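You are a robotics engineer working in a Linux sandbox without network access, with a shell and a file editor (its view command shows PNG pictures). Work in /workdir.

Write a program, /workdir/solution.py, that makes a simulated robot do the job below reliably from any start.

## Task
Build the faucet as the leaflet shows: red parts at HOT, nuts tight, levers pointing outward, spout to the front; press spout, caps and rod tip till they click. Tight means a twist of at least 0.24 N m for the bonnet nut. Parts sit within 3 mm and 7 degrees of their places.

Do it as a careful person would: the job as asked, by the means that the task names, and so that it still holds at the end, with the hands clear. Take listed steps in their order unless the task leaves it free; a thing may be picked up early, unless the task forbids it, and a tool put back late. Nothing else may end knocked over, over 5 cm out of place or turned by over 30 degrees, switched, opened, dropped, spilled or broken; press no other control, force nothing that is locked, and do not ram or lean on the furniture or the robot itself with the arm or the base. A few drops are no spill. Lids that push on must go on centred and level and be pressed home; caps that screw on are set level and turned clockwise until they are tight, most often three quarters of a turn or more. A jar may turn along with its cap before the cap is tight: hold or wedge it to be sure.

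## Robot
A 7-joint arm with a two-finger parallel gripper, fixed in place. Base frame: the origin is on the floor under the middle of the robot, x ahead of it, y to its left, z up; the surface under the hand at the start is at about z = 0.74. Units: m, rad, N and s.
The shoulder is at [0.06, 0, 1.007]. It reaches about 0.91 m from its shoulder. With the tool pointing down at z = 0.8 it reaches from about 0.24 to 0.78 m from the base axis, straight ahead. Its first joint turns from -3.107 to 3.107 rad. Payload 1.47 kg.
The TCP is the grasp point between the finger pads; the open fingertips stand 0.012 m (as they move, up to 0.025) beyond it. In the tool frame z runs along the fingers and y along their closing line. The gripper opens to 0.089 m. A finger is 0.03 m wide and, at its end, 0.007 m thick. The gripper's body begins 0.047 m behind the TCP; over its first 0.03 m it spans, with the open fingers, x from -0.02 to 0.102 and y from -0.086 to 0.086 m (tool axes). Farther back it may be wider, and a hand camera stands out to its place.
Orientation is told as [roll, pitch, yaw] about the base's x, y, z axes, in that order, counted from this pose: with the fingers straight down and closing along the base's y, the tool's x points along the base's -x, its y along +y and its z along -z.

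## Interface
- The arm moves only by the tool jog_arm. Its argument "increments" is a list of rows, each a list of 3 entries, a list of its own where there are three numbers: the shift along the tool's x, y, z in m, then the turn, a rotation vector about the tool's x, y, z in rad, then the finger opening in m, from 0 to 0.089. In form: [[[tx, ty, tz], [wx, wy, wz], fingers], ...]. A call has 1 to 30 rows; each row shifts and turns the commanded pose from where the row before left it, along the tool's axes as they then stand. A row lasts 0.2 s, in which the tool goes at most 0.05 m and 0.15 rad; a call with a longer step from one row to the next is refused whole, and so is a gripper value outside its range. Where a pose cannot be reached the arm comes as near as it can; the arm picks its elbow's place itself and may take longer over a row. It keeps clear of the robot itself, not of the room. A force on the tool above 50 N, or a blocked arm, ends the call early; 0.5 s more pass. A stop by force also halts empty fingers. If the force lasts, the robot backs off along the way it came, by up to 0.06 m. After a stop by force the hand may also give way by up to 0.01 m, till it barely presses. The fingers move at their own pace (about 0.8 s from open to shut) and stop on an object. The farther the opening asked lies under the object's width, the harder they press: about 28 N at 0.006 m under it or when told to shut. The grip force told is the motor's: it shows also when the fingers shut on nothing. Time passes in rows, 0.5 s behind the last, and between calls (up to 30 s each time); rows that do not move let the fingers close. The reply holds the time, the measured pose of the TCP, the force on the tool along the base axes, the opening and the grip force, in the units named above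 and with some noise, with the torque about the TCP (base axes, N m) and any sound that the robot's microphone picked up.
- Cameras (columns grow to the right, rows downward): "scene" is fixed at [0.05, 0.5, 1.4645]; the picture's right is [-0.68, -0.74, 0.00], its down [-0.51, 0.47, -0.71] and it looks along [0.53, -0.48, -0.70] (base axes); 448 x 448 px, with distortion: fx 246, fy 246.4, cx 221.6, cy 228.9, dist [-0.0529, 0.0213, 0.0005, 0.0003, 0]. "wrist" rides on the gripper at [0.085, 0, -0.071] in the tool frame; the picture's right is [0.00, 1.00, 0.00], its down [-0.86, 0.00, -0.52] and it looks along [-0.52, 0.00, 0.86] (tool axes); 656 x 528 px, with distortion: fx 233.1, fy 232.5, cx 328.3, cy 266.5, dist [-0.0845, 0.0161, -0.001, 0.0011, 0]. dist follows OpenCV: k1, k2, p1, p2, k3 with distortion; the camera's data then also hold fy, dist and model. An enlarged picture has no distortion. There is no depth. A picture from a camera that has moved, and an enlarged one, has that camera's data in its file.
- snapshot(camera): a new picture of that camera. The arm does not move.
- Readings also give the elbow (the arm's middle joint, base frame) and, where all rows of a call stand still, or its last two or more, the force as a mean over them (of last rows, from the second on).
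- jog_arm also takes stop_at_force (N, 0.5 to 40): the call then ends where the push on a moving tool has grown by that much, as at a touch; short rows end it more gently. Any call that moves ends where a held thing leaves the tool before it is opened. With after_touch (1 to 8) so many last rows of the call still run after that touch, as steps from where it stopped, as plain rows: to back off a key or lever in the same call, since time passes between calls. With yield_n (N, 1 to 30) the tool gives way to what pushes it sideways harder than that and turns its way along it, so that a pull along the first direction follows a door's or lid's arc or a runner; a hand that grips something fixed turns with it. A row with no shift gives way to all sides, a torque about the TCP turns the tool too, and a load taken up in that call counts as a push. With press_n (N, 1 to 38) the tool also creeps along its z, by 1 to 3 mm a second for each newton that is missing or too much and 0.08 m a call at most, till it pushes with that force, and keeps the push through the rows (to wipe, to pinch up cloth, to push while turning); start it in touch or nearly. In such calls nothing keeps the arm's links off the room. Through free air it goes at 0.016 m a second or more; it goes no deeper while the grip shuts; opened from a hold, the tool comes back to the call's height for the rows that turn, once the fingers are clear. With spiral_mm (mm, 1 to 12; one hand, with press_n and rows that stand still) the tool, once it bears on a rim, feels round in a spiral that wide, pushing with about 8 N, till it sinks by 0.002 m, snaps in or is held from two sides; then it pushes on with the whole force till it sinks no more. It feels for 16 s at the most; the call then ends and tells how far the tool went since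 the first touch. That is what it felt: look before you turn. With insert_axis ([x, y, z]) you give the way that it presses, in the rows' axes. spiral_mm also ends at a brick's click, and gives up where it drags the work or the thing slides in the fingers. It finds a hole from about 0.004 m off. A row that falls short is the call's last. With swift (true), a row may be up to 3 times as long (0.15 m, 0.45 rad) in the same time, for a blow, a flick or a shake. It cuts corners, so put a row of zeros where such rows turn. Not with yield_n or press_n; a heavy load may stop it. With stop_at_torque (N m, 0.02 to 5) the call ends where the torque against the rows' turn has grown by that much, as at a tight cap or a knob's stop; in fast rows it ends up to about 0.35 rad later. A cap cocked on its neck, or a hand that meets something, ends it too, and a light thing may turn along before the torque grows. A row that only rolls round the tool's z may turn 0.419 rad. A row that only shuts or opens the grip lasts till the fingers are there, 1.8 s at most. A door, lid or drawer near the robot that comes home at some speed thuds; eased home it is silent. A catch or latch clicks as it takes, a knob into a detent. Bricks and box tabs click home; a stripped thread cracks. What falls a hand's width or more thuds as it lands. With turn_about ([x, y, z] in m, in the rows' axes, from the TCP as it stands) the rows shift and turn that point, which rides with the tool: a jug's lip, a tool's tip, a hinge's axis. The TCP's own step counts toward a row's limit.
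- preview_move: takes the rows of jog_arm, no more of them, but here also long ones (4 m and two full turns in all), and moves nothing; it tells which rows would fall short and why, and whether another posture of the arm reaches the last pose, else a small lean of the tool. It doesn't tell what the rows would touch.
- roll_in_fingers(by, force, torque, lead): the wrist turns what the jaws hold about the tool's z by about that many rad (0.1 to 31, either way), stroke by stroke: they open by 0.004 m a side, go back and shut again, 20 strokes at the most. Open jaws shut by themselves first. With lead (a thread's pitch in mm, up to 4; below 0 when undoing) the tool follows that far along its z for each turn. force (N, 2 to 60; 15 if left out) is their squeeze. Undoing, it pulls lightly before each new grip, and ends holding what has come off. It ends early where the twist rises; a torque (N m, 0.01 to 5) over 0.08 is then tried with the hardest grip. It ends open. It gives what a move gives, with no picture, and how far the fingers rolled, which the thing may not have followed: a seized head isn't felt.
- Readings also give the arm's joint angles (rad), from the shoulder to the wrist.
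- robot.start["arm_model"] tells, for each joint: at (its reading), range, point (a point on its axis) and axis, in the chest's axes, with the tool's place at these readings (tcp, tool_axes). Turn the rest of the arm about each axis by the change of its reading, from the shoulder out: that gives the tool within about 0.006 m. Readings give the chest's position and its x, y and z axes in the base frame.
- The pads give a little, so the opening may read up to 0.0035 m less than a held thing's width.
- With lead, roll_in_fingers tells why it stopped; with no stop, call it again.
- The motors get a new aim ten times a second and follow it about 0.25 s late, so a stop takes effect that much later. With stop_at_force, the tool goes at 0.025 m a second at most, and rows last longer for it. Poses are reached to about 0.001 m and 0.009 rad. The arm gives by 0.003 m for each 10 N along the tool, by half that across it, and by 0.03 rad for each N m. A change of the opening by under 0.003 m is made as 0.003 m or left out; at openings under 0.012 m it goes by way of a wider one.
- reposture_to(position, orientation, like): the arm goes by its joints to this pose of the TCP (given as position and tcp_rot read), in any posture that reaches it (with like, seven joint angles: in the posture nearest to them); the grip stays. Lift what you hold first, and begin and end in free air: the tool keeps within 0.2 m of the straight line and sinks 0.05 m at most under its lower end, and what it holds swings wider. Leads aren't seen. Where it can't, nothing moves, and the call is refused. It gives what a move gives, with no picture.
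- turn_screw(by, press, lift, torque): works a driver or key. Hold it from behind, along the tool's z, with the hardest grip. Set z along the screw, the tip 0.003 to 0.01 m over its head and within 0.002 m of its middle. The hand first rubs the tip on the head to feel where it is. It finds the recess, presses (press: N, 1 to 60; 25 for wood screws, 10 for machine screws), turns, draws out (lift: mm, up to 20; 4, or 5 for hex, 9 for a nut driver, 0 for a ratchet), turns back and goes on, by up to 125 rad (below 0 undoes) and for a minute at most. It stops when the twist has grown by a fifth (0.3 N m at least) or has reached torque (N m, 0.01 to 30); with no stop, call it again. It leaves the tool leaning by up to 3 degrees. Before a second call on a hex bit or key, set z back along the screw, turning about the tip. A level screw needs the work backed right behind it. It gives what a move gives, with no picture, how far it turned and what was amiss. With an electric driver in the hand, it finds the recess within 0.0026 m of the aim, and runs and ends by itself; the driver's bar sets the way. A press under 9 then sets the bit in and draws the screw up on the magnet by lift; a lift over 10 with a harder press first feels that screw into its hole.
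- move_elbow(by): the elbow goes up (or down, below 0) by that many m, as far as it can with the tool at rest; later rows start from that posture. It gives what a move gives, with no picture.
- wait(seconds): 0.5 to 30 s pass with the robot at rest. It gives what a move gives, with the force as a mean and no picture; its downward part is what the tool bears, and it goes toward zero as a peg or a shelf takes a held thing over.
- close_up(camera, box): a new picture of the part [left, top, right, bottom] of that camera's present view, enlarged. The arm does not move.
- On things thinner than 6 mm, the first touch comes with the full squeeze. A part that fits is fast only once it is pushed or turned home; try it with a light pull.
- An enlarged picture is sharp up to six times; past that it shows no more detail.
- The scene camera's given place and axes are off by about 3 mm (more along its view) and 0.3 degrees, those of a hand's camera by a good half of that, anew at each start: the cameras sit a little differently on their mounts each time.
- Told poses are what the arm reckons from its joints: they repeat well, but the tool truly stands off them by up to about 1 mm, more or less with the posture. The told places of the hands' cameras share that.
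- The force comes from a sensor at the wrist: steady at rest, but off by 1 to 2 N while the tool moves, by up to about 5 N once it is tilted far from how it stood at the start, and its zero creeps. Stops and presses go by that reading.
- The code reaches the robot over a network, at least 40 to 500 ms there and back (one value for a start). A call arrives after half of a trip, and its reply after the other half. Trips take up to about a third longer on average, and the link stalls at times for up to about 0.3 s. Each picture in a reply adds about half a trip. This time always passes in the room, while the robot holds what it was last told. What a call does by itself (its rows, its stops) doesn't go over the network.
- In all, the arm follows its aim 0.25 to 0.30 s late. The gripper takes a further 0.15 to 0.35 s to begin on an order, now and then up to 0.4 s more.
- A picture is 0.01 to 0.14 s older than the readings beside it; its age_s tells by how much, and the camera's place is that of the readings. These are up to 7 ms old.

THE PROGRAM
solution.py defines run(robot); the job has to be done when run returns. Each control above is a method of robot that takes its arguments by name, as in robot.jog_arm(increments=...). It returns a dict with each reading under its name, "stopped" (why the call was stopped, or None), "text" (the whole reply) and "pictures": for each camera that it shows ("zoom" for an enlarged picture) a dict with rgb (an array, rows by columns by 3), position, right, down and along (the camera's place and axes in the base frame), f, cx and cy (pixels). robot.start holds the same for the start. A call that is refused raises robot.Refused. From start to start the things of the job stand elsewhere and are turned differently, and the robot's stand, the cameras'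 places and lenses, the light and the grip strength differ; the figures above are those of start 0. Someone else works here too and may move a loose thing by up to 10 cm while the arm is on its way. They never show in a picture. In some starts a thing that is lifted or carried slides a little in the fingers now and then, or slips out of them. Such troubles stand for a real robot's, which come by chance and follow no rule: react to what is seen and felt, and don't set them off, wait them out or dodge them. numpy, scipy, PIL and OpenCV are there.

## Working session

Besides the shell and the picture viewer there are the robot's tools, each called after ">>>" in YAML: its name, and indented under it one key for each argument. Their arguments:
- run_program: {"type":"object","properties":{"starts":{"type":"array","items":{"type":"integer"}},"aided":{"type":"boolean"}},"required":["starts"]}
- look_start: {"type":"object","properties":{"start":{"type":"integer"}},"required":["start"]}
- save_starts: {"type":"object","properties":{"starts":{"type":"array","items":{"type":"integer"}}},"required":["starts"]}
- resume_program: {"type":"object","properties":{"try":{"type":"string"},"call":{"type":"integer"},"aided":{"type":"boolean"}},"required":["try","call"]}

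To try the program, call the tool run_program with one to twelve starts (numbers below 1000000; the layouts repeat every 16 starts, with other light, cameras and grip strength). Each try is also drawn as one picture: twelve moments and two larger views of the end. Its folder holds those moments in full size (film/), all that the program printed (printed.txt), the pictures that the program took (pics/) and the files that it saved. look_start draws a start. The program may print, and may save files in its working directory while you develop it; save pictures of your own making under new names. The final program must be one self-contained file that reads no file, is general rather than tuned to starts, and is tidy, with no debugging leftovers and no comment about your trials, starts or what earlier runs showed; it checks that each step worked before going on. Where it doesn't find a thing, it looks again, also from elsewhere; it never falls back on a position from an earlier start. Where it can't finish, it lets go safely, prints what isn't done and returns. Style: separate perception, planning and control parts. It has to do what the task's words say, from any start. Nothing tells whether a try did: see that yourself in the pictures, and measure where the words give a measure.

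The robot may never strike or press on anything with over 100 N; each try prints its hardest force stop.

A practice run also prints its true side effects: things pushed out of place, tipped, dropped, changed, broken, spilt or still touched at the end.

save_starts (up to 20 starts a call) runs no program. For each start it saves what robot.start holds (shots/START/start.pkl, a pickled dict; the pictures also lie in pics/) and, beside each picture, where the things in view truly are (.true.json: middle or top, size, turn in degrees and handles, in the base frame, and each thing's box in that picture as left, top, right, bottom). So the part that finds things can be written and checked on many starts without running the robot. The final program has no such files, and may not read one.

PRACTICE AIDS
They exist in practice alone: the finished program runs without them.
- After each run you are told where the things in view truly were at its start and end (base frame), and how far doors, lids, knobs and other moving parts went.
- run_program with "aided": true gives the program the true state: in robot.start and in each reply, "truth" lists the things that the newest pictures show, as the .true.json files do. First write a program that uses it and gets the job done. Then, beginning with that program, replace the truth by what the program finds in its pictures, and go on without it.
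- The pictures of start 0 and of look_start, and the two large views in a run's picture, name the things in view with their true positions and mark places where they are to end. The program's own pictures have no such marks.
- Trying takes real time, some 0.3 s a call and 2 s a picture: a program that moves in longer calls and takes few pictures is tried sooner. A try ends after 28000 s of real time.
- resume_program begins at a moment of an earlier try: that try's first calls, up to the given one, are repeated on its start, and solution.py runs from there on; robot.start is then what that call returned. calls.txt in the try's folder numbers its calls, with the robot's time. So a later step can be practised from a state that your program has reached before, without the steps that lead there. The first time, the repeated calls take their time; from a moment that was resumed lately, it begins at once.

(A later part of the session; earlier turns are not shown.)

View /workdir/runs/044_start113/film.png

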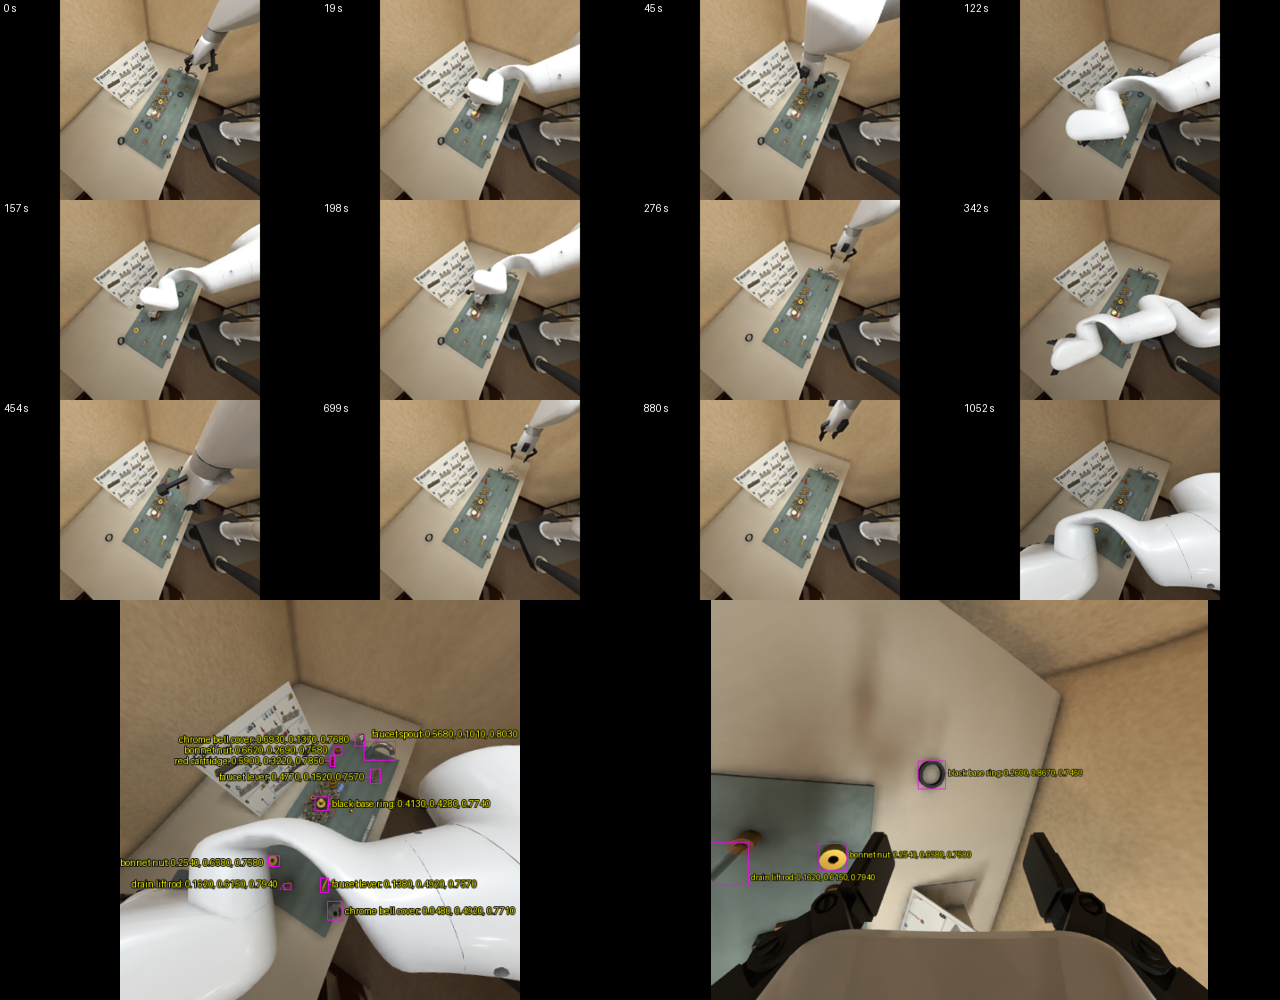

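```bash
cd /workdir && cat src/d_planning.py
```

```text
# ======================================================================================================
# Planning
# ======================================================================================================

SHOULDER = np.array([0.06, 0, 1.007])
DOWNWARD = np.diag([-1.0, 1, -1])


def azimuth(point):
    point = np.asarray(point)
    return np.arctan2(point[..., 1], point[..., 0] - SHOULDER[0])


def hand_pose(t, roll=0.0, lean=np.zeros(3)):
    """A tool pose: pointing down with its camera outward, then rolled about the vertical, then leaned."""
    return Pose(t, turn(lean) @ turn(Z * (azimuth(t) + np.pi + roll)) @ DOWNWARD)


def lookout(heading):
    """A tool pose high over the table."""
    return hand_pose([SHOULDER[0] + 0.47 * np.cos(heading), 0.47 * np.sin(heading), 1.1])


def lean_of(hand):
    return swing(-Z, hand.axis)


def roll_of(hand):
    side = hand.R[..., 0]
    level = side + (hand.axis - Z) * side[..., 2:] / np.maximum(1 - hand.axis[..., 2:], 1e-6)
    return wrap(np.arctan2(level[..., 1], level[..., 0]) - azimuth(hand.t))


def between(start, goal, roll, step):
    """Poses from start to goal that keep the last joint off its stops, and the roll at their end."""
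    lean, last_lean, last_roll = lean_of(start), lean_of(goal), roll_of(goal)
    if abs(wrap(last_roll - roll)) < 0.2:
        last_roll = roll + wrap(last_roll - roll)
    for count in itertools.count(1 + int(np.linalg.norm(goal.t - start.t) / step)):
        poses = [hand_pose(start.t + u * (goal.t - start.t), roll + u * (last_roll - roll),
                           lean + u * (last_lean - lean)) for u in np.linspace(0, 1, count + 1)]
        if all(np.trace(a.R.T @ b.R) > 1 + 2 * np.cos(0.14) for a, b in zip(poses, poses[1:])):
            return poses[1:], last_roll


def within_reach(hand):
    """The wrist's centre lies on a circle around the tool's axis; the arm has to span the way to it."""
    x, y, z = np.einsum("...ji,...j->i...", hand.R, SHOULDER - hand.t)
    span = np.hypot(np.hypot(x, y) - 0.076, z + 0.2467)
    return (0.2 < span) & (span < 0.635) & (abs(roll_of(hand)) < 2.25) & (hand.axis[..., 2] < -0.33)


def strain(hand):
    """A cost for how awkward it is for the arm to get to a pose from above; infinite where it cannot.
    A hand that points outward comes in line with the forearm, where the wrist flips over."""
    roll, lean = abs(roll_of(hand)), np.arccos(np.clip(-hand.axis[..., 2], -1, 1))
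    outward = (hand.axis * unit((hand.t - SHOULDER) * [1, 1, 0])).sum(-1)
    cost = 0.1 * roll + np.maximum(roll - 1.8, 0) + 0.5 * lean + 1.5 * np.maximum(lean - 0.5, 0)
    cost += 1.5 * np.maximum(outward - 0.55, 0)
    return np.where(within_reach(hand) & within_reach(hand.shifted(0.03 * (Z - hand.axis))), cost, np.inf)


def box_points(boxes, shares):
    """Points of the boxes, at the given shares of their extents."""
    shares = np.array(list(itertools.product(shares, repeat=3)))
    return (boxes[:, None, :, 0] + shares * np.diff(boxes)[:, None, :, 0]).reshape(-1, 3)


def gaps_to_boxes(points, boxes):
    """How far each point stays outside each box."""
    return np.maximum(boxes[:, :, 0] - points[:, None], points[:, None] - boxes[:, :, 1]).max(-1)


class Obstacles:
    """What the hand has to keep clear of: the table, the mat, the walls, the deck, the leaflet's board, and things."""

    def __init__(self, mat, deck, boards, things):
        self.mat, self.deck, self.floor = mat, deck, mat.frame.t[2]
        self.points = np.vstack([np.zeros((1, 3))] + [pose(mesh.surface) for mesh, pose in things])
        (depth, length), wall = mat.half, mat.half[1] + TABLE_ENDS
        self.blocks = [(pose.inverse(), np.array(extents, float)) for pose, extents in (
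            (mat.frame, [[(-2, 2), (-2, 2), (-1, -MAT_THICKNESS)], [(-depth, depth), (-length, length), (-1, 0)],
                         [(-2, 2), (-2, -wall), (-1, 2)], [(-2, 2), (wall, 2), (-1, 2)]]),
            (deck, [[(-x, x), (-y, y), (-1, z)] for x, y, z in DECK_BLOCKS]),
            *((board @ BOARD_FACE, [[(-0.008, 0.2), (-0.218, 0.218), (-0.1, 0.305)]]) for board in boards))]

    def room_at(self, spots):
        """How far spots are from the things, from the deck and from the mat's edges."""
        taken = cKDTree(np.vstack([self.points, self.deck(SLAB.surface)])[:, :2])
        return np.minimum(taken.query(spots[:, :2])[0], -beyond_edges(self.mat.frame, self.mat.half, spots).max(-1))

    def clearance(self, hand, opening):
        """The hand's least distance to the blocks and to the things. Its body counts as 5 mm thicker."""
        boxes = hand_boxes(opening) * MM
        boxes[8:] += [-5 * MM, 5 * MM]
        samples, near = hand(box_points(boxes, (0, 0.5, 1))), hand.inverse()(self.points)
        near = near[(abs(near[:, :2]) < 0.12).all(1) & (near[:, 2] < 0.05)]
        return (min(gaps_to_boxes(back(samples), extents).min() for back, extents in self.blocks),
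                gaps_to_boxes(near, boxes).min(initial=0.02))

    def top_along(self, start, goal, width):
        """The height of the tallest thing within a strip between two points."""
        way, points = (goal - start)[:2], self.points[:, :2] - start[:2]
        share = np.clip(points @ way / (way @ way + 1e-9), 0, 1)
        inside = np.linalg.norm(points - share[:, None] * way, axis=1) < width
        return self.points[inside, 2].max(initial=self.floor + 0.045)

    def hide(self, eye, point, radius):
        """Whether a thing stands in the line of sight to a ball."""
        sight = unit(eye - point)
        rays = self.points - point
        return bool(((np.linalg.norm(np.cross(rays, sight), axis=1) < 7 * MM) & (rays @ sight > radius)).any())


def plan_view(obstacles, mount, opening, point, radius, distance, roll, slant):
    """A tool pose from which the camera sees a ball, as near to the wished one as room and reach allow."""
    outward = np.cross(unit((point - SHOULDER) * [1, 1, 0]), Z)
    options = itertools.product((0, 0.2, 0.4, 0.6), (1, 1.25, 1.5), (0, 0.4, -0.4, 0.8, -0.8, 1.3, -1.3))
    fallback = None
    for lean, farther, aside in sorted(options, key=lambda o: 2 * o[0] + 3 * o[1] + abs(o[2])):
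        hand = hand_pose(point, roll + aside, outward * lean)
        hand = hand.shifted(hand.R @ (distance * farther * np.array([np.sin(slant), 0, -np.cos(slant)]) - mount.t))
        if within_reach(hand) and min(obstacles.clearance(hand, opening)) > 0.012:
            if not obstacles.hide(hand(mount.t), point, radius):
                return hand
            fallback = fallback or hand
    return fallback


def inset(along, lean, aside, depth):
    """How far points along a part's axis lie inside the pads' edges, in mm."""
    return np.minimum(15 - abs(aside + along * np.sin(lean)), depth + along * np.cos(lean))


def holds(kind):
    """Ways to have a part's axis between the pads: a cost, the fingers' lean from the axis, and a point of the
    axis by its height and by how far it lies off the pads' middle and behind their tips, in mm."""
    low, high = kind.band
    for lean, aside, rise in itertools.product(np.array([0, 8, -8, 16, -16, 24, -24, 33, -33, 45, -45]) * DEG,
                                               (0, 6, -6, 10.5, -10.5), (0, 1.5, 3.5, 7, 12)):
        touching = min(high - low - rise, (15 - aside * np.sign(lean)) / (abs(np.sin(lean)) + 1e-9))
        if touching > 4.4:
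            yield 0.04 * abs(aside) + 0.03 * rise + 0.15 * max(9 - touching, 0), lean, low + rise, aside, 0
    along = np.linspace(low - high, high - low, 20) / 2
    for lean, side, aside, depth in itertools.product(np.arange(45, 158, 11.25) * DEG, (1, -1),
                                                      (0, 5, -5, 9, -9, 11.5, -11.5, 13), (1.4, 2.6, 4.5, 7, 11)):
        inside = inset(along, lean, aside, depth)
        if (inside > 0).mean() * (high - low) > 4.4:
            firm = np.clip(inside / 4, 0, 1).mean() * (high - low)
            yield (0.15 * max(9 - firm, 0) + 0.03 * max(16 - firm, 0) + 0.02 * abs(aside) + 0.03 * (11 - depth),
                   side * lean, (low + high) / 2, side * aside, depth)


def spans_band(kind, lean, height, aside, depth):
    """Whether the pads cover a part's band in a hold, and little of the thicker foot under it."""
    (low, high), along = kind.band, np.arange(-40, 40, 0.5)
    covered = height + along[inset(along, lean, aside, depth) >= 0]
    return low - 5.5 < covered.min() < low + 3.5 and covered.max() >= high


def spins(kind):
    """The turns about its axis from which a part can be gripped."""
    return [upright([0, 0, 0], angle) for angle in np.arange(0, 360, 90 if kind.sides else 10) * DEG]


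def bend_grips():
    """Ways to hold the spout by its bend, with their costs. Standing, it is best taken from above, so that it hangs
    under the pads. A pinch from the side serves to lift it out of a tight corner in which it lies."""
    middles, reach = SPOUT.stacks[1].mean(1), fingertips(KINDS["spout"].width * MM)
    tips = [Z * 0] + [turn(Y * angle) @ X * 19 * DEG for angle in np.arange(8) * np.pi / 4]
    ways = [(abs(lean) - 1, 6, turn(Y * lean) @ -Z, 32) for lean in (0, 0.2, -0.2, 0.4, -0.4)]
    ways += [(4 + 0.2 * abs(k - 5) + np.linalg.norm(tip) - 0.12 * depth, k, turn(tip) @ side, depth)
             for k, side, tip, depth in itertools.product(range(4, 9), (Y, -Y), tips, (8, 4))]
    for (cost, k, ahead, depth), flip in itertools.product(ways, (1, -1)):
        across = flip * unit(np.cross(ahead, middles[k + 1] - middles[k - 1]))
        yield cost, Pose(middles[k - 1:k + 2].mean(0) + ahead * (depth * MM - reach),
                         np.transpose([np.cross(across, ahead), across, ahead]))


@cache
def grips(kind):
    """Ways to hold a part, as a stack of tool poses in the part's frame, and a cost for how poor each hold is.
    The spins of one hold follow each other."""
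    costs, poses, turns = [], [], spins(kind)
    boxes = np.vstack([hand_boxes((kind.width + spare) * MM) for spare in (0, 14)]) * MM
    boxes[:, ::2] += np.array([-2.5, 2.5]) * MM * kind.heavy
    points = kind.mesh.surface[::1 if kind.heavy else len(kind.mesh.surface) // 500 + 1]
    for cost, lean, height, aside, depth in holds(kind):
        if kind.heavy and not spans_band(kind, lean, height, aside, depth):
            continue
        R = turn(Y * lean) @ DOWNWARD
        grip = Pose(Z * height * MM - R @ [aside * MM, 0, fingertips(kind.width * MM) - depth * MM], R)
        for spin in turns:
            pose = spin @ grip
            if kind.sides or spin is turns[0]:
                clear = gaps_to_boxes(pose.inverse()(points), boxes).min() > -0.8 * MM
            if clear:
                costs.append(cost + 2.5 * min(abs(lean), 0.8))
                poses.append(pose)
    for cost, pose in bend_grips() if kind.mesh is SPOUT else ():
        costs.append(cost)
        poses.append(pose)
    return Pose([pose.t for pose in poses], [pose.R for pose in poses]), np.array(costs)


def bottom(kind, pose):
    return pose(kind.mesh.vertices)[:, 2].min()


def grip_costs(obstacles, kind, pose):
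    """The strain of each grip on a part at a pose; infinite where the hand would be in the ground."""
    hands = pose @ grips(kind)[0]
    corners = box_points(hand_boxes(kind.width * MM)[[0, 4, -1]] * MM, (0, 1))
    fit = (hands.R[:, 2] @ corners.T).min(1) + hands.t[:, 2] > min(obstacles.floor, bottom(kind, pose))
    costs = np.full(len(fit), np.inf)
    costs[fit] = strain(hands[fit])
    return costs


def fall_costs(kind, seats):
    """A cost for letting go of a part higher up than at the lowest of the seats."""
    heights = np.array([bottom(kind, seat) for seat in seats])
    return 0.05 * (heights - heights.min()) / MM


def room_for(obstacles, kind, hand, margin=1.1 * MM):
    """A cost for the lack of room, and the finger opening, for taking or leaving a part with the hand at a pose.
    Returns None if the hand does not fit in."""
    width, options = kind.width * MM, []
    if obstacles.clearance(hand, width - 3 * MM)[0] < margin:
        return None
    for spare, cost in ((14 * MM, 0), (8 * MM, 0.35)):
        if min(obstacles.clearance(hand, width + spare)) > margin:
            room = min(obstacles.clearance(hand.shifted(-hand.axis * 6 * MM), width + spare))
            options.append((cost + 0.25 * max(6 - room / MM, 0), width + spare))
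    return min(options, default=None)


def plan_seat(obstacles, kind, grip, seats):
    """Which of the seats suits a held part best, and the opening to let go with. None if none does."""
    turns = [Pose()] if kind.sides else spins(kind)
    options = [(strain(seat @ spin @ grip) + fall, seat @ spin)
               for seat, fall in zip(seats, fall_costs(kind, seats)) for spin in turns]
    plan, limit = None, np.inf
    for cost, seat in sorted(options, key=lambda option: option[0]):
        room = cost < limit and room_for(obstacles, kind, seat @ grip, margin=-1 * MM)
        if room and cost + room[0] < limit:
            plan, limit = (seat, room[1]), cost + room[0]
    return plan


@dataclass
class Transfer:
    """How to take a part, and the seats that it is taken for."""
    cost: float
    grip: Pose
    opening: float
    seats: list


def plan_transfer(obstacles, kind, pose, seats, shunned=(), limit=np.inf):
    """The best way to take a part so that it can be brought to one of the seats; a round part may arrive in any
    spin. Hand orientations near the shunned ones cost extra. Returns None if no way costs less than the limit."""
    @cache
    def arrival(hold):
        options = at_seats[:, hold]
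        for index in np.argsort(options, axis=None)[:16]:
            seat, spin = divmod(index, alike)
            if options[seat, spin] < np.inf and room_for(obstacles, kind, seats[seat] @ stack[hold * alike + spin]):
                return options[seat, spin]
        return np.inf

    if not seats:
        return None
    (stack, costs), alike, transfer = grips(kind), 1 if kind.sides else len(spins(kind)), None
    at_seats = np.array([(grip_costs(obstacles, kind, seat) + fall).reshape(-1, alike)
                         for seat, fall in zip(seats, fall_costs(kind, seats))], np.float32)
    costs = costs + grip_costs(obstacles, kind, pose)
    for hand in shunned:
        costs += ((pose.R @ stack.R) * hand.R).sum((1, 2)) > 1 + 2 * np.cos(25 * DEG)
    least = costs + np.repeat(at_seats.min((0, 2)), alike)
    for k in np.argsort(least):
        if least[k] >= limit:
            break
        cost = costs[k] + arrival(k // alike)
        room = cost < limit and room_for(obstacles, kind, pose @ stack[k])
        if room and cost + room[0] < limit:
            transfer, limit = Transfer(cost + room[0], stack[k], room[1], seats), cost + room[0]
    return transfer


def squared(kind, pose):
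    """The pose to plan with: a lying cartridge rolls between the pads until they meet the flats of its stem."""
    spin = wrap(np.arctan2(*pose.R[2, :2]), np.pi / 2)
    return pose.turned(-pose.axis * spin) if kind.mesh is CARTRIDGE and pose.tilt > 1 else pose


def releases(kind, rests):
    """Where a part may be let go to come to the rests: on the mat it can fall a little if the hand is in the way."""
    return [rest.shifted(Z * gap * MM) for rest in rests
            for gap in ([0] if kind.holder and rest.tilt < 0.1 else [0, 6, 12, 18])]


def handiest(obstacles, kind, rests, seats):
    """A cost, and those of the rests from which a transfer to the seats costs less."""
    onward, limit = [], np.inf
    for rest in rests:
        transfer = plan_transfer(obstacles, kind, rest, seats, limit=limit)
        if transfer:
            onward, limit = [*onward, (transfer.cost, rest)], min(limit, transfer.cost + 0.5)
    return limit, [rest for cost, rest in onward if cost < limit]


def plan_detour(obstacles, kind, pose, seats, rests, shunned):
    """The first transfer on a way to the seats that puts the part down at some of the rests, or None.
    The search works back from the seats, one attitude of the part at a time."""
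    goals = [seats]
    while goals:
        goal, groups = goals.pop(0), itertools.groupby(rests, lambda rest: rest.R[2].round(2).tolist())
        for _, good in sorted((handiest(obstacles, kind, alike, goal) for _, alike in groups), key=lambda o: o[0]):
            if good:
                goals.append(releases(kind, good))
                rests = [rest for rest in rests if rest not in good]
                transfer = plan_transfer(obstacles, kind, pose, goals[-1], shunned)
                if transfer:
                    return transfer
    return None


def plan_shove(obstacles, kind, pose, shunned):
    """Where the shut fingers start and end to shove a part into the open, or None.
    A lever that lies on its side is shoved across, so that it falls flat."""
    points, aim, plans = pose(kind.mesh.surface), pose(Z * np.mean(kind.band) * MM), []
    for angle, aside in itertools.product(np.arange(0, 360, 15) * DEG, (0, 0.007, -0.007, 0.012, -0.012)):
        way, left, _ = turn(Z * angle).T
        ahead, low = points[abs((points - aim) @ left - aside) < 0.016], bottom(kind, pose)
        spot = aim + left * aside + way * (((ahead - aim) @ way).min() - 0.011)
        spot[2] = low + min(0.65 * (ahead[:, 2].max() - low), 0.015) + fingertips(0)
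        start = hand_pose(spot, wrap(angle + np.pi / 2 - azimuth(spot), np.pi))
        end = start.shifted(way * 0.03)
        useful = kind.mesh is not LEVER or abs(way @ pose.axis) > 0.9 * np.sin(pose.tilt) - 0.05
        if useful and all(within_reach(hand) and min(obstacles.clearance(hand, 0)) > MM for hand in (start, end)):
            room = [obstacles.room_at(points[::10] + way * step) for step in (0.012, 0.026)]
            tried = sum(np.linalg.norm(hand.t - spot) < 0.012 for hand in shunned)
            plans.append((np.min(room) + np.mean(room) - abs(aside) - tried, start, end))
    return max(plans, key=lambda plan: plan[0])[1:] if plans else None


def free_spot(obstacles):
    """The place on the mat with the most room around it, rather near the robot than far."""
    mat = obstacles.mat
    spots = grid(mat.frame, *(np.arange(0.03 - half, half - 0.03, 0.01) for half in mat.half)).reshape(-1, 3)
    distances = np.linalg.norm((spots - SHOULDER)[:, :2], axis=1)
    return spots[np.argmax(obstacles.room_at(spots) - 0.3 * np.maximum(distances - 0.55, 0))]


def plan_way(obstacles, start, goal, opening, sweep):
    """Waypoints that go up, across above everything on the way, and down. `sweep` tells how far below the TCP
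    a held part could hang. Near the end of the arm's reach the way up bends inward."""
    below = box_points(hand_boxes(opening) * MM, (0, 1))
    hang = max(-(below @ hand.R[2]).min() for hand in (start, *between(start, goal, roll_of(start), 1)[0]))
    height = obstacles.top_along(start.t, goal.t, 0.2) + max(hang, sweep) + 0.018
    ends = []
    for hand in (start, goal):
        top = hand.shifted(Z * max(height - hand.t[2], 0))
        for _ in range(8):
            if within_reach(hand_pose(top.t, 0, lean_of(top))):
                break
            top = top.shifted(unit((SHOULDER - top.t) * [1, 1, 0]) * 0.01)
        ends.append(top)
    return [*ends, goal]
```

```bash
cd /workdir && cat /tmp/mc2.py; cat dev/lib.py; cat src/a_models.py; ls dev
```

```text
exec(open('/tmp/p3.py').read().split("if __name__")[0])
from scipy.optimize import minimize
name=sys.argv[1]; N=int(sys.argv[2]); K=KINDS[name]; seed=int(sys.argv[3]) if len(sys.argv)>3 else 0
only=[int(a) for a in sys.argv[4:]]
runs=['035_start32','035_start33','035_start34','035_start35','035_start36','035_start42','035_start47','031_start30','031_start29']
mats=[firstmat('/workdir/runs/'+r) for r in runs]
steps=leaflet('left','right'); step=next(s for s in steps if s.kind==name)
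seated0=[(KINDS[s.kind].mesh,FITTINGS[s.fitting][1]@upright([0,0,s.height*MM],s.headings[0]*DEG)) for s in steps[:steps.index(step)]]+list(FITTINGS.values())
HM=np.full((400,400),-1.0)
for me,p in seated0:
    q=p(me.surface); ij=np.round(q[:,:2]/.002).astype(int)+200; np.maximum.at(HM,(ij[:,0],ij[:,1]),q[:,2])
HM=cv2.morphologyEx(HM,cv2.MORPH_CLOSE,np.ones((2,2)))
COM=np.array([.022,0,.053]) if K.mesh is SPOUT else K.mesh.surface.mean(0)
PTS=K.mesh.surface[::max(1,len(K.mesh.surface)//600)]
def settle(p,mat,gap):
    deck=mat.deck; back=deck.inverse()
    def put(v,p):
        q=p.turned(np.array([v[0],v[1],0]),p(COM)); w=q(PTS); l=back(w); ij=np.clip(np.round(l[:,:2]/.002).astype(int)+200,0,399)
        h=np.maximum(mat.height_at(w),HM[ij[:,0],ij[:,1]]+deck.t[2])
        h=np.maximum(h,np.where((l[:,0]>gap)&(abs(l[:,1])<.21),deck.t[2]-.004+(l[:,0]-gap)/np.tan(29*DEG),0))
        return q.shifted(Z*(h-w[:,2]).max())
    for size in (.15,.05):
        r=minimize(lambda v:put(v,p)(COM)[2],[0,0],method='Nelder-Mead',options=dict(initial_simplex=np.array([[0,0],[size,0],[0,size]]),xatol=2e-3,fatol=1e-5)); p=put(r.x,p)
    return p
def plan2(pose,mat,holder,gap):
    deck=mat.deck; boards=[deck @ Pose([gap, 0, -MAT_THICKNESS])]
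    o=Obstacles(mat,deck,boards,[(m,deck@p) for m,p in seated0]+([(holder.kind.mesh,holder.pose)] if holder else []))
    seats=[deck@FITTINGS[step.fitting][1]@upright([0,0,step.height*MM],h*DEG) for h in step.headings]
    H=Handler.__new__(Handler); H.kind=K; H.part=None; H.bench=B(); H.bench.obstacles=lambda p:o; H.free_holder=lambda:holder
    out=[]; sh=[]
    for _ in range(7):
        pose=squared(K,pose)
        t=plan_transfer(o,K,pose,seats); direct=t is not None
        if not t: t=plan_detour(o,K,pose,seats,H.rests(),())
        if not t:
            s=plan_shove(o,K,pose,sh)
            if not s: return out+['STUCK']
            sh.append(s[0]); out.append('shove'); pose=settle(pose.shifted(.65*(s[1].t-s[0].t)),mat,gap); continue
        seat,_=plan_seat(o,K,t.grip,t.seats); Ln=lambda p:round(np.linalg.norm(lean_of(p@t.grip))/DEG)
        out.append(f"{'SEAT' if direct else 'rest%d'%(seat.tilt/DEG)}({Ln(pose)}>{Ln(seat)}{'b' if K.mesh is SPOUT and t.grip.t[2]>.07 and t.grip.t[0]>.005 else ''})")
        if direct or FIRST: return out
        pose=upright(np.r_[seat.t[:2],deck.t[2]],seat.yaw) if seat.tilt<.1 else mat.rest(K.mesh,seat)
    return out+['LOOP']
FIRST=not os.environ.get('ALL')
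for n in only or range(N):
    rng=np.random.default_rng([seed,n]); mat=mats[rng.integers(len(mats))]; deck=mat.deck; gap=rng.uniform(.125,.17)
    holder=K.holder and Part(K.holder,deck@Pose({'peg':[-.08,-.34,0],'wide cup':[.05,.2,0],'tall cup':[-.045,.31,0]}[K.holder.name]))
    while True:
        tilt=rng.choice(K.falls or [0]); yaw=rng.uniform(0,2*np.pi); spin=rng.uniform(-.6,.6) if K.mesh is CARTRIDGE else 0
        p=Pose(R=turn(Z*yaw)@turn(X*tilt*DEG)@turn(Z*spin)); c=np.array([rng.uniform(-.11,.12),rng.uniform(-.18,.18),0])
        p=settle(p.shifted(deck(c)-p(COM)),mat,gap)
        if p(COM)[2]-deck.t[2]<.02+1.3*min(K.mesh.radius,.025): break
    t0=time.time(); out=plan2(p,mat,holder,gap)
    print(n,name,(deck.inverse()([0,0,.749])[:2]/MM).round(),(deck.inverse()(p(COM))/MM).round(),'tilt',round(p.tilt/DEG),'ny',round(abs(p.R[2,1]),2),round(wrap(np.arctan2(p.axis[1],p.axis[0])-azimuth(p.t))/DEG),' '.join(out),f'{time.time()-t0:.0f}s',flush=True)
import glob,pickle,json,sys,os,time
for _f in sorted(glob.glob('/workdir/src/[a-y]*.py')): exec(compile(open(_f).read(),_f,'exec'))
np.set_printoptions(suppress=True,linewidth=160)
def pngpic(fn):
    z=json.load(open(fn[:-4]+'.json')); z['rgb']=cv2.imread(fn)[...,::-1].copy(); return z
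def truth(s):
    T={}
    for c in ('scene','wrist'):
        for t in json.load(open(f'/workdir/shots/{s%16}/pics/000_{c}.true.json'))['things']: T[(t['name'],tuple(t['centre']))]=t
    return list(T.values())
def overlay(v,items,s=1.0,gamma=0.75,n=400):
    im=(255*(v.rgb[...,::-1]/255.)**gamma).astype(np.uint8).copy()
    im=cv2.resize(im,None,fx=s,fy=s,interpolation=cv2.INTER_AREA)
    for mesh,pose in items:
        _,px,_=v.outline(mesh,pose,n)
        for p in px: cv2.circle(im,tuple(int(round(c*16)) for c in (p+.5)*s-.5),10,(255,0,255),-1,cv2.LINE_AA,4)
    return im
def sheet(ims,cols,fn='/tmp/a.png'):
    h=max(i.shape[0] for i in ims); w=max(i.shape[1] for i in ims)
    W=np.zeros((h*((len(ims)+cols-1)//cols),w*cols,3),np.uint8)
    for k,i in enumerate(ims): W[k//cols*h:k//cols*h+i.shape[0],k%cols*w:k%cols*w+i.shape[1]]=i
    cv2.imwrite(fn,W)
def truedeck(s):
    T=truth(s); c=[np.array(t['centre']) for t in T if 'cartridge' in t['name']]
    yaw=[t['yaw'] for t in T if 'cartridge' in t['name']][0]+90
    return upright(np.r_[((c[0]+c[1])/2)[:2],.749],yaw*DEG)@Pose([-.05,0,0])
def loadsurvey(fn):
    d=pickle.load(open(fn,'rb'))
    vs=[View(rgb,f,c,Pose(t,R)) for rgb,f,c,t,R,ht,hR in d['views']]
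    return vs,Pose(*d['deck']),Mat(Pose(*d['mat'][:2]),*d['mat'][2:])
def firstmat(run):
    f=sorted(glob.glob(run+'/o*_survey.pkl'))[0]; vs,deck,mat=loadsurvey(f)
    mat.deck=deck; mat.bare_deck=max(vs,key=lambda v:v.shows(deck(SLAB.surface)).sum()); return mat
def mkview(x): return View(x[0],x[1],x[2],Pose(*x[3:5]))


# Parts stand on z = 0 with their axis along z; a lever's handle and the spout's nose point along x.
RING = Mesh(lathe([(20, 0), (25.5, 0), (25.5, 10), (19.9, 10), (19.2, 9.3), (19.2, 0.7), (20, 0)]))
CARTRIDGE = Mesh(lathe([(0, 0), (8.8, 0), (8.8, 26), (5.9, 26), (5.9, 51), (5.1, 51.8), (0, 51.8)], 32),
                 square([(3.7, 51.8), (3.7, 67.4), (0, 67.4)]),
                 lathe([(2, 67.4), (2, 72), (1.1, 73), (0, 73)], 16),
                 box((-12.7, 12.7), (-3.3, 3.3), (17.8, 21.8)))
NUT = Mesh(lathe([(15, 0), (17.85, 0), (17.85, 17.7), (7.3, 17.7), (6.6, 16.9), (6.6, 14), (15, 14), (15, 0)]))
BELL = Mesh(lathe([(19.5, 0), (22.5, 0), (22.5, 22), (21.6, 28), (13.8, 40.2), (11, 45), (6.7, 45), (6.7, 38),
                   (19.5, 22), (19.5, 0)]), sharp=50 * DEG)
LEVER = Mesh(lathe([(6.2, 0), (11, 0), (11, 16), (6.2, 16)]), square([(6.3, 16), (4.2, 16), (4.2, 0), (6.3, 0)]),
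             Pose([0, 0, 7.8 * MM], turn(Y * np.pi / 2))(
                 lathe([(4.2, 10), (6.4, 50.6), (6.4, 58), (3.9, 62), (0, 62)], 24)), sharp=60 * DEG)
CAP = Mesh(lathe([(0, 6), (2.5, 6), (2.5, 0.7), (3.2, 0), (9, 0), (9, 10.2), (5.4, 12), (0, 13)]), sharp=40 * DEG)
ROD = Mesh(lathe([(0, 0), (4, 0), (4, 84), (2, 84), (2, 88.4), (1.3, 89.3), (0, 89.3)], 24))
TIP = Mesh(lathe([(0, 6), (2.3, 6), (2.3, 0.7), (3, 0), (8, 0), (8, 13.1), (4.8, 15), (0, 16)]), sharp=40 * DEG)
SPOUT = Mesh(lathe([(0, 30), (9.5, 30), (9.5, 1.3), (10.8, 0), (22.5, 0), (22.5, 5.2), (16, 14.2), (14.9, 28),
                    (13.9, 52)]),
             tube([(0, 52, 13.8), (0.4, 60, 13.7), (2.9, 67.1, 13.7), (7.4, 73.6, 13.6), (13.5, 80, 13.3),
                   (21.1, 85.7, 12.8), (29.9, 90.2, 12.3), (39.7, 92.9, 11.9), (50, 93.5, 11.6), (60.5, 91.6, 11.4),
                   (70.6, 87, 11.2), (80, 79.2, 11.1), (88.2, 68.1, 10.9)], 24), sharp=60 * DEG)


def circle(radius, height):
    return lathe([(radius, height)], 10)[0]


def line(start, end):
    return np.linspace(start, end, 8) * MM


@dataclass(eq=False)
class Kind:
    """A kind of part: how many there are, how it looks, and where the fingers may hold it. Sizes are in mm."""
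    name: str
    count: int
    mesh: Mesh
    colour: str
    marks: np.ndarray  # points that show this colour
    width: float = 0  # between the fingers
    band: tuple = (0, 0)  # the heights between which the fingers hold it
    falls: tuple = ()  # the tilts about x, in degrees, at which it can lie
    sides: int = 0  # from how many sides it looks alike; 0 for a round part
    holder: object = None  # the kind of thing that it stands in or on at first
    heavy: bool = False  # it swings between the pads unless they span its whole band
    clear: float = 0.43  # the share of its outline that close pictures have to show

    def look(self, lying):
        """The colour and its marks. Upright chrome mirrors the mat, so only a hole in it shows; lying, it shines."""
        return ("chrome", circle(12, 14)) if lying and self.colour == "dark" else (self.colour, self.marks)


PEG = Kind("peg", 1, Mesh(lathe([(0, 0), (9, 0), (9, 21.1), (8.1, 22), (0, 22)])), "wood", circle(4, 20))
WIDE_CUP = Kind("wide cup", 2, Mesh(lathe([(9.3, 0), (15, 0), (15, 10), (9.3, 10), (9.3, 0)])), "wood", circle(12, 10))
TALL_CUP = Kind("tall cup", 1, Mesh(lathe([(4.5, 0), (11, 0), (11, 23), (4.5, 23), (4.5, 0)])), "wood", circle(8, 23))
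KINDS = {kind.name: kind for kind in (
    Kind("nut", 2, NUT, "brass", circle(12, 17), 35.7, (3, 17.7), (90, 180)),
    *(Kind(f"{colour} cartridge", 1, CARTRIDGE, colour, line((0, 0, 16), (0, 0, 44)), 7.4, (53.5, 67), (90,), 2,
           WIDE_CUP) for colour in ("red", "blue")),
    *(Kind(f"{colour} cap", 1, CAP, colour, circle(4, 8), 18, (2, 10.2), (90, 180)) for colour in ("red", "blue")),
    Kind("ring", 3, RING, "black", circle(22.3, 9), 51, (2, 10)),
    Kind("lever", 2, LEVER, "brass", line((15, 0, 9), (57, 0, 9)), 23.6, (2.5, 16), (90,), 1),
    Kind("tip", 1, TIP, "brass", circle(4, 10), 16, (2, 13.1), (90, 180)),
    Kind("rod", 1, ROD, "chrome", line((0, 0, 5), (0, 0, 88)), 8, (62, 84), (90,), 0, TALL_CUP),
    Kind("spout", 1, SPOUT, "chrome", SPOUT.stacks[1][1:-1].mean(1), 28.8, (35, 56), (96, -96), 1, PEG, True, 0.53),
    Kind("bell", 2, BELL, "dark", circle(3, 45), 45, (6, 22), (90, 122, 180), clear=0.36))}

# The deck's frame lies on the mat under the spout's stub, with x to the rear.
SLAB = Mesh(box((-52, 52), (-145, 145), (0, 20)))
FLANGE = [(0, 20), (18.5, 20), (18.5, 22.7), (17.3, 24)]
VALVE = Mesh(lathe(FLANGE + [(14, 24), (14, 46), (10.5, 46), (9.5, 44.9), (9.5, 24), (0, 24)]))
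STUB = Mesh(lathe(FLANGE + [(9, 24), (9, 54.5), (7.5, 56), (0, 56)]))
GUIDE = Mesh(lathe([(0, 20), (8, 20), (8, 42), (5.6, 42), (4.6, 40.8), (4.6, 24), (0, 24)]))
FITTINGS = {"left": (VALVE, Pose([0, 102 * MM, 0])), "right": (VALVE, Pose([0, -102 * MM, 0])),
            "stub": (STUB, Pose()), "guide": (GUIDE, Pose([37 * MM, 0, 0]))}
DECK = Mesh(*SLAB.stacks, *(pose(rings) for mesh, pose in FITTINGS.values() for rings in mesh.stacks))
SLAB_TOP = 20 * MM
ROD_PIVOT = np.array([37, 0, 28]) * MM  # the point in the guide about which the rod can lean
DECK_BLOCKS = np.array([(52, 145, 20), (64, 30, 14), (30, 157, 14)]) * MM  # slab and cleats: half sizes and heights
BOARD_FACE = Pose([0, 0, 5 * MM], turn(Y * 29 * DEG))  # the leaflet leans on a board behind the mat
BOARD = Mesh(BOARD_FACE(box((0, 2), (-210, 210), (0, 297))))
TABLE_HEIGHT = 0.74
MAT_THICKNESS = 9 * MM
TABLE_FRONT, TABLE_ENDS = 0.045, 0.26  # how far the table reaches beyond the mat; walls stand at its ends

WIDEST = 0.089


def fingertips(opening):
    """How far the fingertips stand beyond the TCP: the fingers swing on links 55 mm long."""
    return np.sqrt(0.055 ** 2 - (opening / 2 - 0.009) ** 2) - 0.030


def hand_boxes(opening):
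    """The hand as boxes (x, y and z extents in mm) in the tool frame; fingers first."""
    gap, tip = opening / 2 / MM, fingertips(opening) / MM
    finger = [((-15, 15), (gap, gap + 7), (tip - 18, tip)), ((-15, 15), (gap, gap + 14), (tip - 40, tip - 16)),
              ((-15, 15), (gap + 3, gap + 27), (tip - 56, tip - 32)), ((-15, 15), (gap, gap + 42), (-85, tip - 52))]
    return np.array(finger + [(x, (-y[1], -y[0]), z) for x, y, z in finger] + [
        ((-21, 21), (-55, 55), (-80, -47)), ((-38, 38), (-58, 58), (-160, -80)), ((-62, -20), (-22, 22), (-140, -85)),
        ((66, 102), (-16, 16), (-92, -47)), ((20, 80), (-10, 10), (-135, -75)), ((-50, 50), (-50, 50), (-205, -160)),
        ((-110, 110), (-110, 110), (-290, -205))])
arc_test.py
arm_test.py
base.py
bend_test.py
brief.py
cal1.py
cal2.py
cal3.py
debug.py
drop_data.py
drop_test.py
exp1.py
exp2.py
fit2.py
fit3.py
fitdims.py
grip_test.py
lean_test.py
lib.py
meas.py
mk.sh
mk2.sh
mk3.sh
mkd.sh
mont.py
ortho.py
peg_test.py
prof.py
rod_test.py
run1.py
spout_only.py
stuck_test.py
take_test.py
```

```bash
cd /workdir && cat src/c_perception.py | sed -n 1,110p; sed -n '/^class Kind/,/^def /p' src/*.py | head -90; sed -n 290,310p src/f_job.py; awk '{print}' runs/044_start113/calls.txt | sed -n 135,215p | tr '\n' ';'
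```

```text
# ======================================================================================================
# Perception: the mat, the deck and the loose parts
# ======================================================================================================

def grid(frame, xs, ys):
    """Points on a frame's level plane, with x running down the rows."""
    x, y = np.meshgrid(xs, ys, indexing="ij")
    return frame(np.stack([x, y, 0 * x], -1))


def tints(rgb):
    """The log ratios of red and of blue to green, and the brightness."""
    r, g, b = np.moveaxis(np.log(rgb.astype(np.float32) + 6), -1, 0)
    return np.stack([r - g, b - g, rgb.max(-1) / 255], -1)


def largest_blob(mask):
    count, labels, stats, _ = cv2.connectedComponentsWithStats(mask.astype(np.uint8))
    return labels == 1 + stats[1:, cv2.CC_STAT_AREA].argmax() if count > 1 else mask > 0


def opened(mask, size):
    return cv2.morphologyEx(mask.astype(np.uint8), cv2.MORPH_OPEN, np.ones((size, size))) > 0


def rectangle_around(points):
    """The frame and half sizes of the tightest level rectangle; its x runs across it, away from the robot."""
    centre, sizes, angle = cv2.minAreaRect(points[:, :2].astype(np.float32))
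    yaw = angle * DEG + np.pi / 2 * (sizes[0] > sizes[1])
    yaw = azimuth(centre) + wrap(yaw - azimuth(centre), np.pi)
    return upright([*centre, points[0, 2]], yaw), np.sort(sizes) / 2


def beyond_edges(frame, half, points):
    """How far points lie outside a level rectangle, along its x and along its y."""
    return abs(frame.inverse()(points)[..., :2]) - half


@dataclass
class Mat:
    """The teal mat: its frame and half sizes, its own and the table's tints as the camera shows them, and the
    deck on it with a picture of its bare top."""
    frame: Pose
    half: np.ndarray
    tint: np.ndarray
    table_tint: np.ndarray = None
    deck: Pose = None
    bare_deck: View = None

    def covers(self, points, margin=0.0):
        return beyond_edges(self.frame, self.half, points).max(-1) < margin

    def over_table(self, points):
        x, y, _ = self.frame.inverse()(points).T
        return (x > -self.half[0] - TABLE_FRONT) & (abs(y) < self.half[1] + TABLE_ENDS)

    def height_at(self, points):
        """The height of the table, the mat or the deck."""
        on_deck = beyond_edges(self.deck, DECK_BLOCKS[:, :2], points[..., None, :]).max(-1) < 0
        return self.frame.t[2] - MAT_THICKNESS * ~self.covers(points) + (on_deck * DECK_BLOCKS[:, 2]).max(-1)

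    def rest(self, mesh, pose):
        """The pose raised or lowered until the part just touches the ground."""
        points = pose(mesh.surface)
        return pose.shifted(Z * (self.height_at(points) - points[:, 2]).max())

    def hover(self, mesh, pose):
        """How far a pose is from one in which the part could rest: it needs ground on all sides of its middle."""
        points = pose(mesh.surface)
        gaps = points[:, 2] - self.height_at(points)
        sides = (points - points.mean(0)) @ unit(circle(1, 0)).T > -mesh.radius / 4
        return max(-gaps.min(), *(gaps[side].min() for side in sides.T))

    def slopes(self, point, reach):
        """The outward directions at the edges and corners of the mat and the deck within reach of a point."""
        found = []
        for frame, half in ((self.frame, self.half), (self.deck, DECK_BLOCKS[0, :2])):
            beyond, signs = beyond_edges(frame, half, point), np.sign(frame.inverse()(point))
            edges = [frame.R[:, k] * signs[k] for k in (0, 1) if beyond[k] > -reach and beyond.max() < reach]
            found += edges + [unit(sum(edges))] if len(edges) == 2 else edges
        return found

    def hides_deck(self, view):
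        """Where a picture shows something else than the grain of the deck's top."""
        points = view.on_level(np.indices(view.size).T, self.deck.t[2] + SLAB_TOP)
        on_top = beyond_edges(self.deck, DECK_BLOCKS[0, :2], points).max(-1) < -2 * MM
        if not on_top.any():
            return on_top

        def mean(image, size):
            return cv2.GaussianBlur(image, (0, 0), size / max(view.pixel_size(self.deck.t), 0.3 * MM))

        now, before = (np.log(np.float32(rgb).mean(-1) + 6) for rgb in (view.rgb, self.bare_deck.colours(points)))
        now, before = (mean(image, 0.7 * MM) - mean(image, 3 * MM) for image in (now, before))
        return on_top & (mean(now * before, 2 * MM) + 3e-4 < 0.25 * mean(now ** 2 + before ** 2, 2 * MM))

    def shown_by(self, rgb):
        red, blue, light = np.moveaxis(tints(rgb) - [*self.tint[:2], 0], -1, 0)
        return (abs(red) < 0.07) & (abs(blue) < 0.12) & (light > 0.15)


def find_mat(view, height):
    """The mat is the greenest large area in the picture. Returns None if there is none."""
    cell = 0.003
    points = grid(Pose([0, 0, height]), np.arange(-0.6, 1.2, cell), np.arange(-1.1, 1.1, cell))
    rgb = cv2.medianBlur(view.colours(points), 5)
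    lit = tints(rgb)[rgb.max(-1) > 55]
    greenest = lit[np.argsort(lit[:, 0])[:int(0.15 / cell ** 2)]]
class Kind:
    """A kind of part: how many there are, how it looks, and where the fingers may hold it. Sizes are in mm."""
    name: str
    count: int
    mesh: Mesh
    colour: str
    marks: np.ndarray  # points that show this colour
    width: float = 0  # between the fingers
    band: tuple = (0, 0)  # the heights between which the fingers hold it
    falls: tuple = ()  # the tilts about x, in degrees, at which it can lie
    sides: int = 0  # from how many sides it looks alike; 0 for a round part
    holder: object = None  # the kind of thing that it stands in or on at first
    heavy: bool = False  # it swings between the pads unless they span its whole band
    clear: float = 0.43  # the share of its outline that close pictures have to show

    def look(self, lying):
        """The colour and its marks. Upright chrome mirrors the mat, so only a hole in it shows; lying, it shines."""
        return ("chrome", circle(12, 14)) if lying and self.colour == "dark" else (self.colour, self.marks)


PEG = Kind("peg", 1, Mesh(lathe([(0, 0), (9, 0), (9, 21.1), (8.1, 22), (0, 22)])), "wood", circle(4, 20))
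WIDE_CUP = Kind("wide cup", 2, Mesh(lathe([(9.3, 0), (15, 0), (15, 10), (9.3, 10), (9.3, 0)])), "wood", circle(12, 10))
TALL_CUP = Kind("tall cup", 1, Mesh(lathe([(4.5, 0), (11, 0), (11, 23), (4.5, 23), (4.5, 0)])), "wood", circle(8, 23))
KINDS = {kind.name: kind for kind in (
    Kind("nut", 2, NUT, "brass", circle(12, 17), 35.7, (3, 17.7), (90, 180)),
    *(Kind(f"{colour} cartridge", 1, CARTRIDGE, colour, line((0, 0, 16), (0, 0, 44)), 7.4, (53.5, 67), (90,), 2,
           WIDE_CUP) for colour in ("red", "blue")),
    *(Kind(f"{colour} cap", 1, CAP, colour, circle(4, 8), 18, (2, 10.2), (90, 180)) for colour in ("red", "blue")),
    Kind("ring", 3, RING, "black", circle(22.3, 9), 51, (2, 10)),
    Kind("lever", 2, LEVER, "brass", line((15, 0, 9), (57, 0, 9)), 23.6, (2.5, 16), (90,), 1),
    Kind("tip", 1, TIP, "brass", circle(4, 10), 16, (2, 13.1), (90, 180)),
    Kind("rod", 1, ROD, "chrome", line((0, 0, 5), (0, 0, 88)), 8, (62, 84), (90,), 0, TALL_CUP),
    Kind("spout", 1, SPOUT, "chrome", SPOUT.stacks[1][1:-1].mean(1), 28.8, (35, 56), (96, -96), 1, PEG, True, 0.53),
    Kind("bell", 2, BELL, "dark", circle(3, 45), 45, (6, 22), (90, 122, 180), clear=0.36))}

# The deck's frame lies on the mat under the spout's stub, with x to the rear.
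SLAB = Mesh(box((-52, 52), (-145, 145), (0, 20)))
FLANGE = [(0, 20), (18.5, 20), (18.5, 22.7), (17.3, 24)]
VALVE = Mesh(lathe(FLANGE + [(14, 24), (14, 46), (10.5, 46), (9.5, 44.9), (9.5, 24), (0, 24)]))
STUB = Mesh(lathe(FLANGE + [(9, 24), (9, 54.5), (7.5, 56), (0, 56)]))
GUIDE = Mesh(lathe([(0, 20), (8, 20), (8, 42), (5.6, 42), (4.6, 40.8), (4.6, 24), (0, 24)]))
FITTINGS = {"left": (VALVE, Pose([0, 102 * MM, 0])), "right": (VALVE, Pose([0, -102 * MM, 0])),
            "stub": (STUB, Pose()), "guide": (GUIDE, Pose([37 * MM, 0, 0]))}
DECK = Mesh(*SLAB.stacks, *(pose(rings) for mesh, pose in FITTINGS.values() for rings in mesh.stacks))
SLAB_TOP = 20 * MM
ROD_PIVOT = np.array([37, 0, 28]) * MM  # the point in the guide about which the rod can lean
DECK_BLOCKS = np.array([(52, 145, 20), (64, 30, 14), (30, 157, 14)]) * MM  # slab and cleats: half sizes and heights
BOARD_FACE = Pose([0, 0, 5 * MM], turn(Y * 29 * DEG))  # the leaflet leans on a board behind the mat
BOARD = Mesh(BOARD_FACE(box((0, 2), (-210, 210), (0, 297))))
TABLE_HEIGHT = 0.74
MAT_THICKNESS = 9 * MM
TABLE_FRONT, TABLE_ENDS = 0.045, 0.26  # how far the table reaches beyond the mat; walls stand at its ends

WIDEST = 0.089


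def fingertips(opening):
        self.held = None  # the part's pose in the tool's frame

    def reach(self, transfer):
        """Brings the open fingers around the part."""
        bench, arm, part, kind = self.bench, self.arm, self.part, self.kind
        hand = part.pose @ transfer.grip
        back = fingertips(transfer.opening) - transfer.grip.inverse()(kind.mesh.vertices)[:, 2].min() + 0.018
        arm.opening = transfer.opening
        bench.shunned.append(hand)
        bench.go(hand.shifted(-hand.axis * back))
        pose, score = fit_nearby(bench.see(kind.mesh, part.pose), kind.mesh, part.pose)
        if score < 0.33:
            raise Trouble(f"the {kind.name} has moved")
        part.pose, hand = pose, pose @ transfer.grip
        arm.settle(hand.shifted(-hand.axis * (back - 0.012)))
        if not arm.feel(hand, step=3 * MM):
            if not arm.near(hand, 1.5 * MM):
                raise Trouble(f"something is in the way at the {kind.name}")
            arm.move(arm.aim.shifted(Z * 1 * MM))

    def take(self, transfer):
135 324.7 s jog_arm;136 325.1 s close_up;137 328.9 s jog_arm;138 329.3 s close_up;139 332.0 s jog_arm;140 332.4 s close_up;141 336.5 s jog_arm;142 336.9 s close_up;143 342.3 s jog_arm;144 342.6 s close_up;145 349.4 s jog_arm;146 351.2 s jog_arm;147 356.7 s jog_arm;148 357.1 s close_up;149 359.5 s jog_arm;150 359.8 s close_up;151 362.9 s jog_arm;152 363.3 s close_up;153 365.7 s jog_arm;154 366.1 s close_up;155 369.2 s jog_arm;156 369.6 s close_up;157 371.9 s jog_arm;158 372.3 s close_up;159 407.4 s jog_arm;160 407.8 s close_up;161 411.9 s jog_arm;162 412.3 s close_up;163 418.0 s jog_arm;164 418.4 s close_up;165 421.1 s jog_arm;166 423.5 s jog_arm;167 427.1 s reposture_to;168 430.2 s jog_arm;169 430.6 s close_up;170 436.7 s jog_arm;171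 437.1 s close_up;172 441.2 s jog_arm;173 441.6 s close_up;174 444.8 s jog_arm;175 445.1 s close_up;176 447.5 s jog_arm;177 447.8 s close_up;178 451.0 s jog_arm;179 451.3 s close_up;180 453.9 s jog_arm;181 454.2 s close_up;182 457.5 s jog_arm;183 457.9 s close_up;184 459.2 s jog_arm;185 461.1 s jog_arm;186 464.6 s reposture_to;187 467.5 s jog_arm;188 467.9 s close_up;189 474.6 s jog_arm;190 475.0 s close_up;191 477.6 s jog_arm;192 477.9 s close_up;193 481.3 s jog_arm;194 481.7 s close_up;195 484.4 s jog_arm;196 484.8 s close_up;197 488.3 s jog_arm;198 488.7 s close_up;199 491.2 s jog_arm;200 491.6 s close_up;201 495.7 s jog_arm;202 496.1 s close_up;203 501.4 s jog_arm;204 501.8 s close_up;205 508.2 s jog_arm;206 509.9 s jog_arm;207 515.4 s jog_arm;208 516.5 s jog_arm;209 516.9 s close_up;210 519.3 s jog_arm;211 519.7 s close_up;212 522.8 s jog_arm;213 523.2 s close_up;214 525.5 s jog_arm;215 525.9 s close_up;
```

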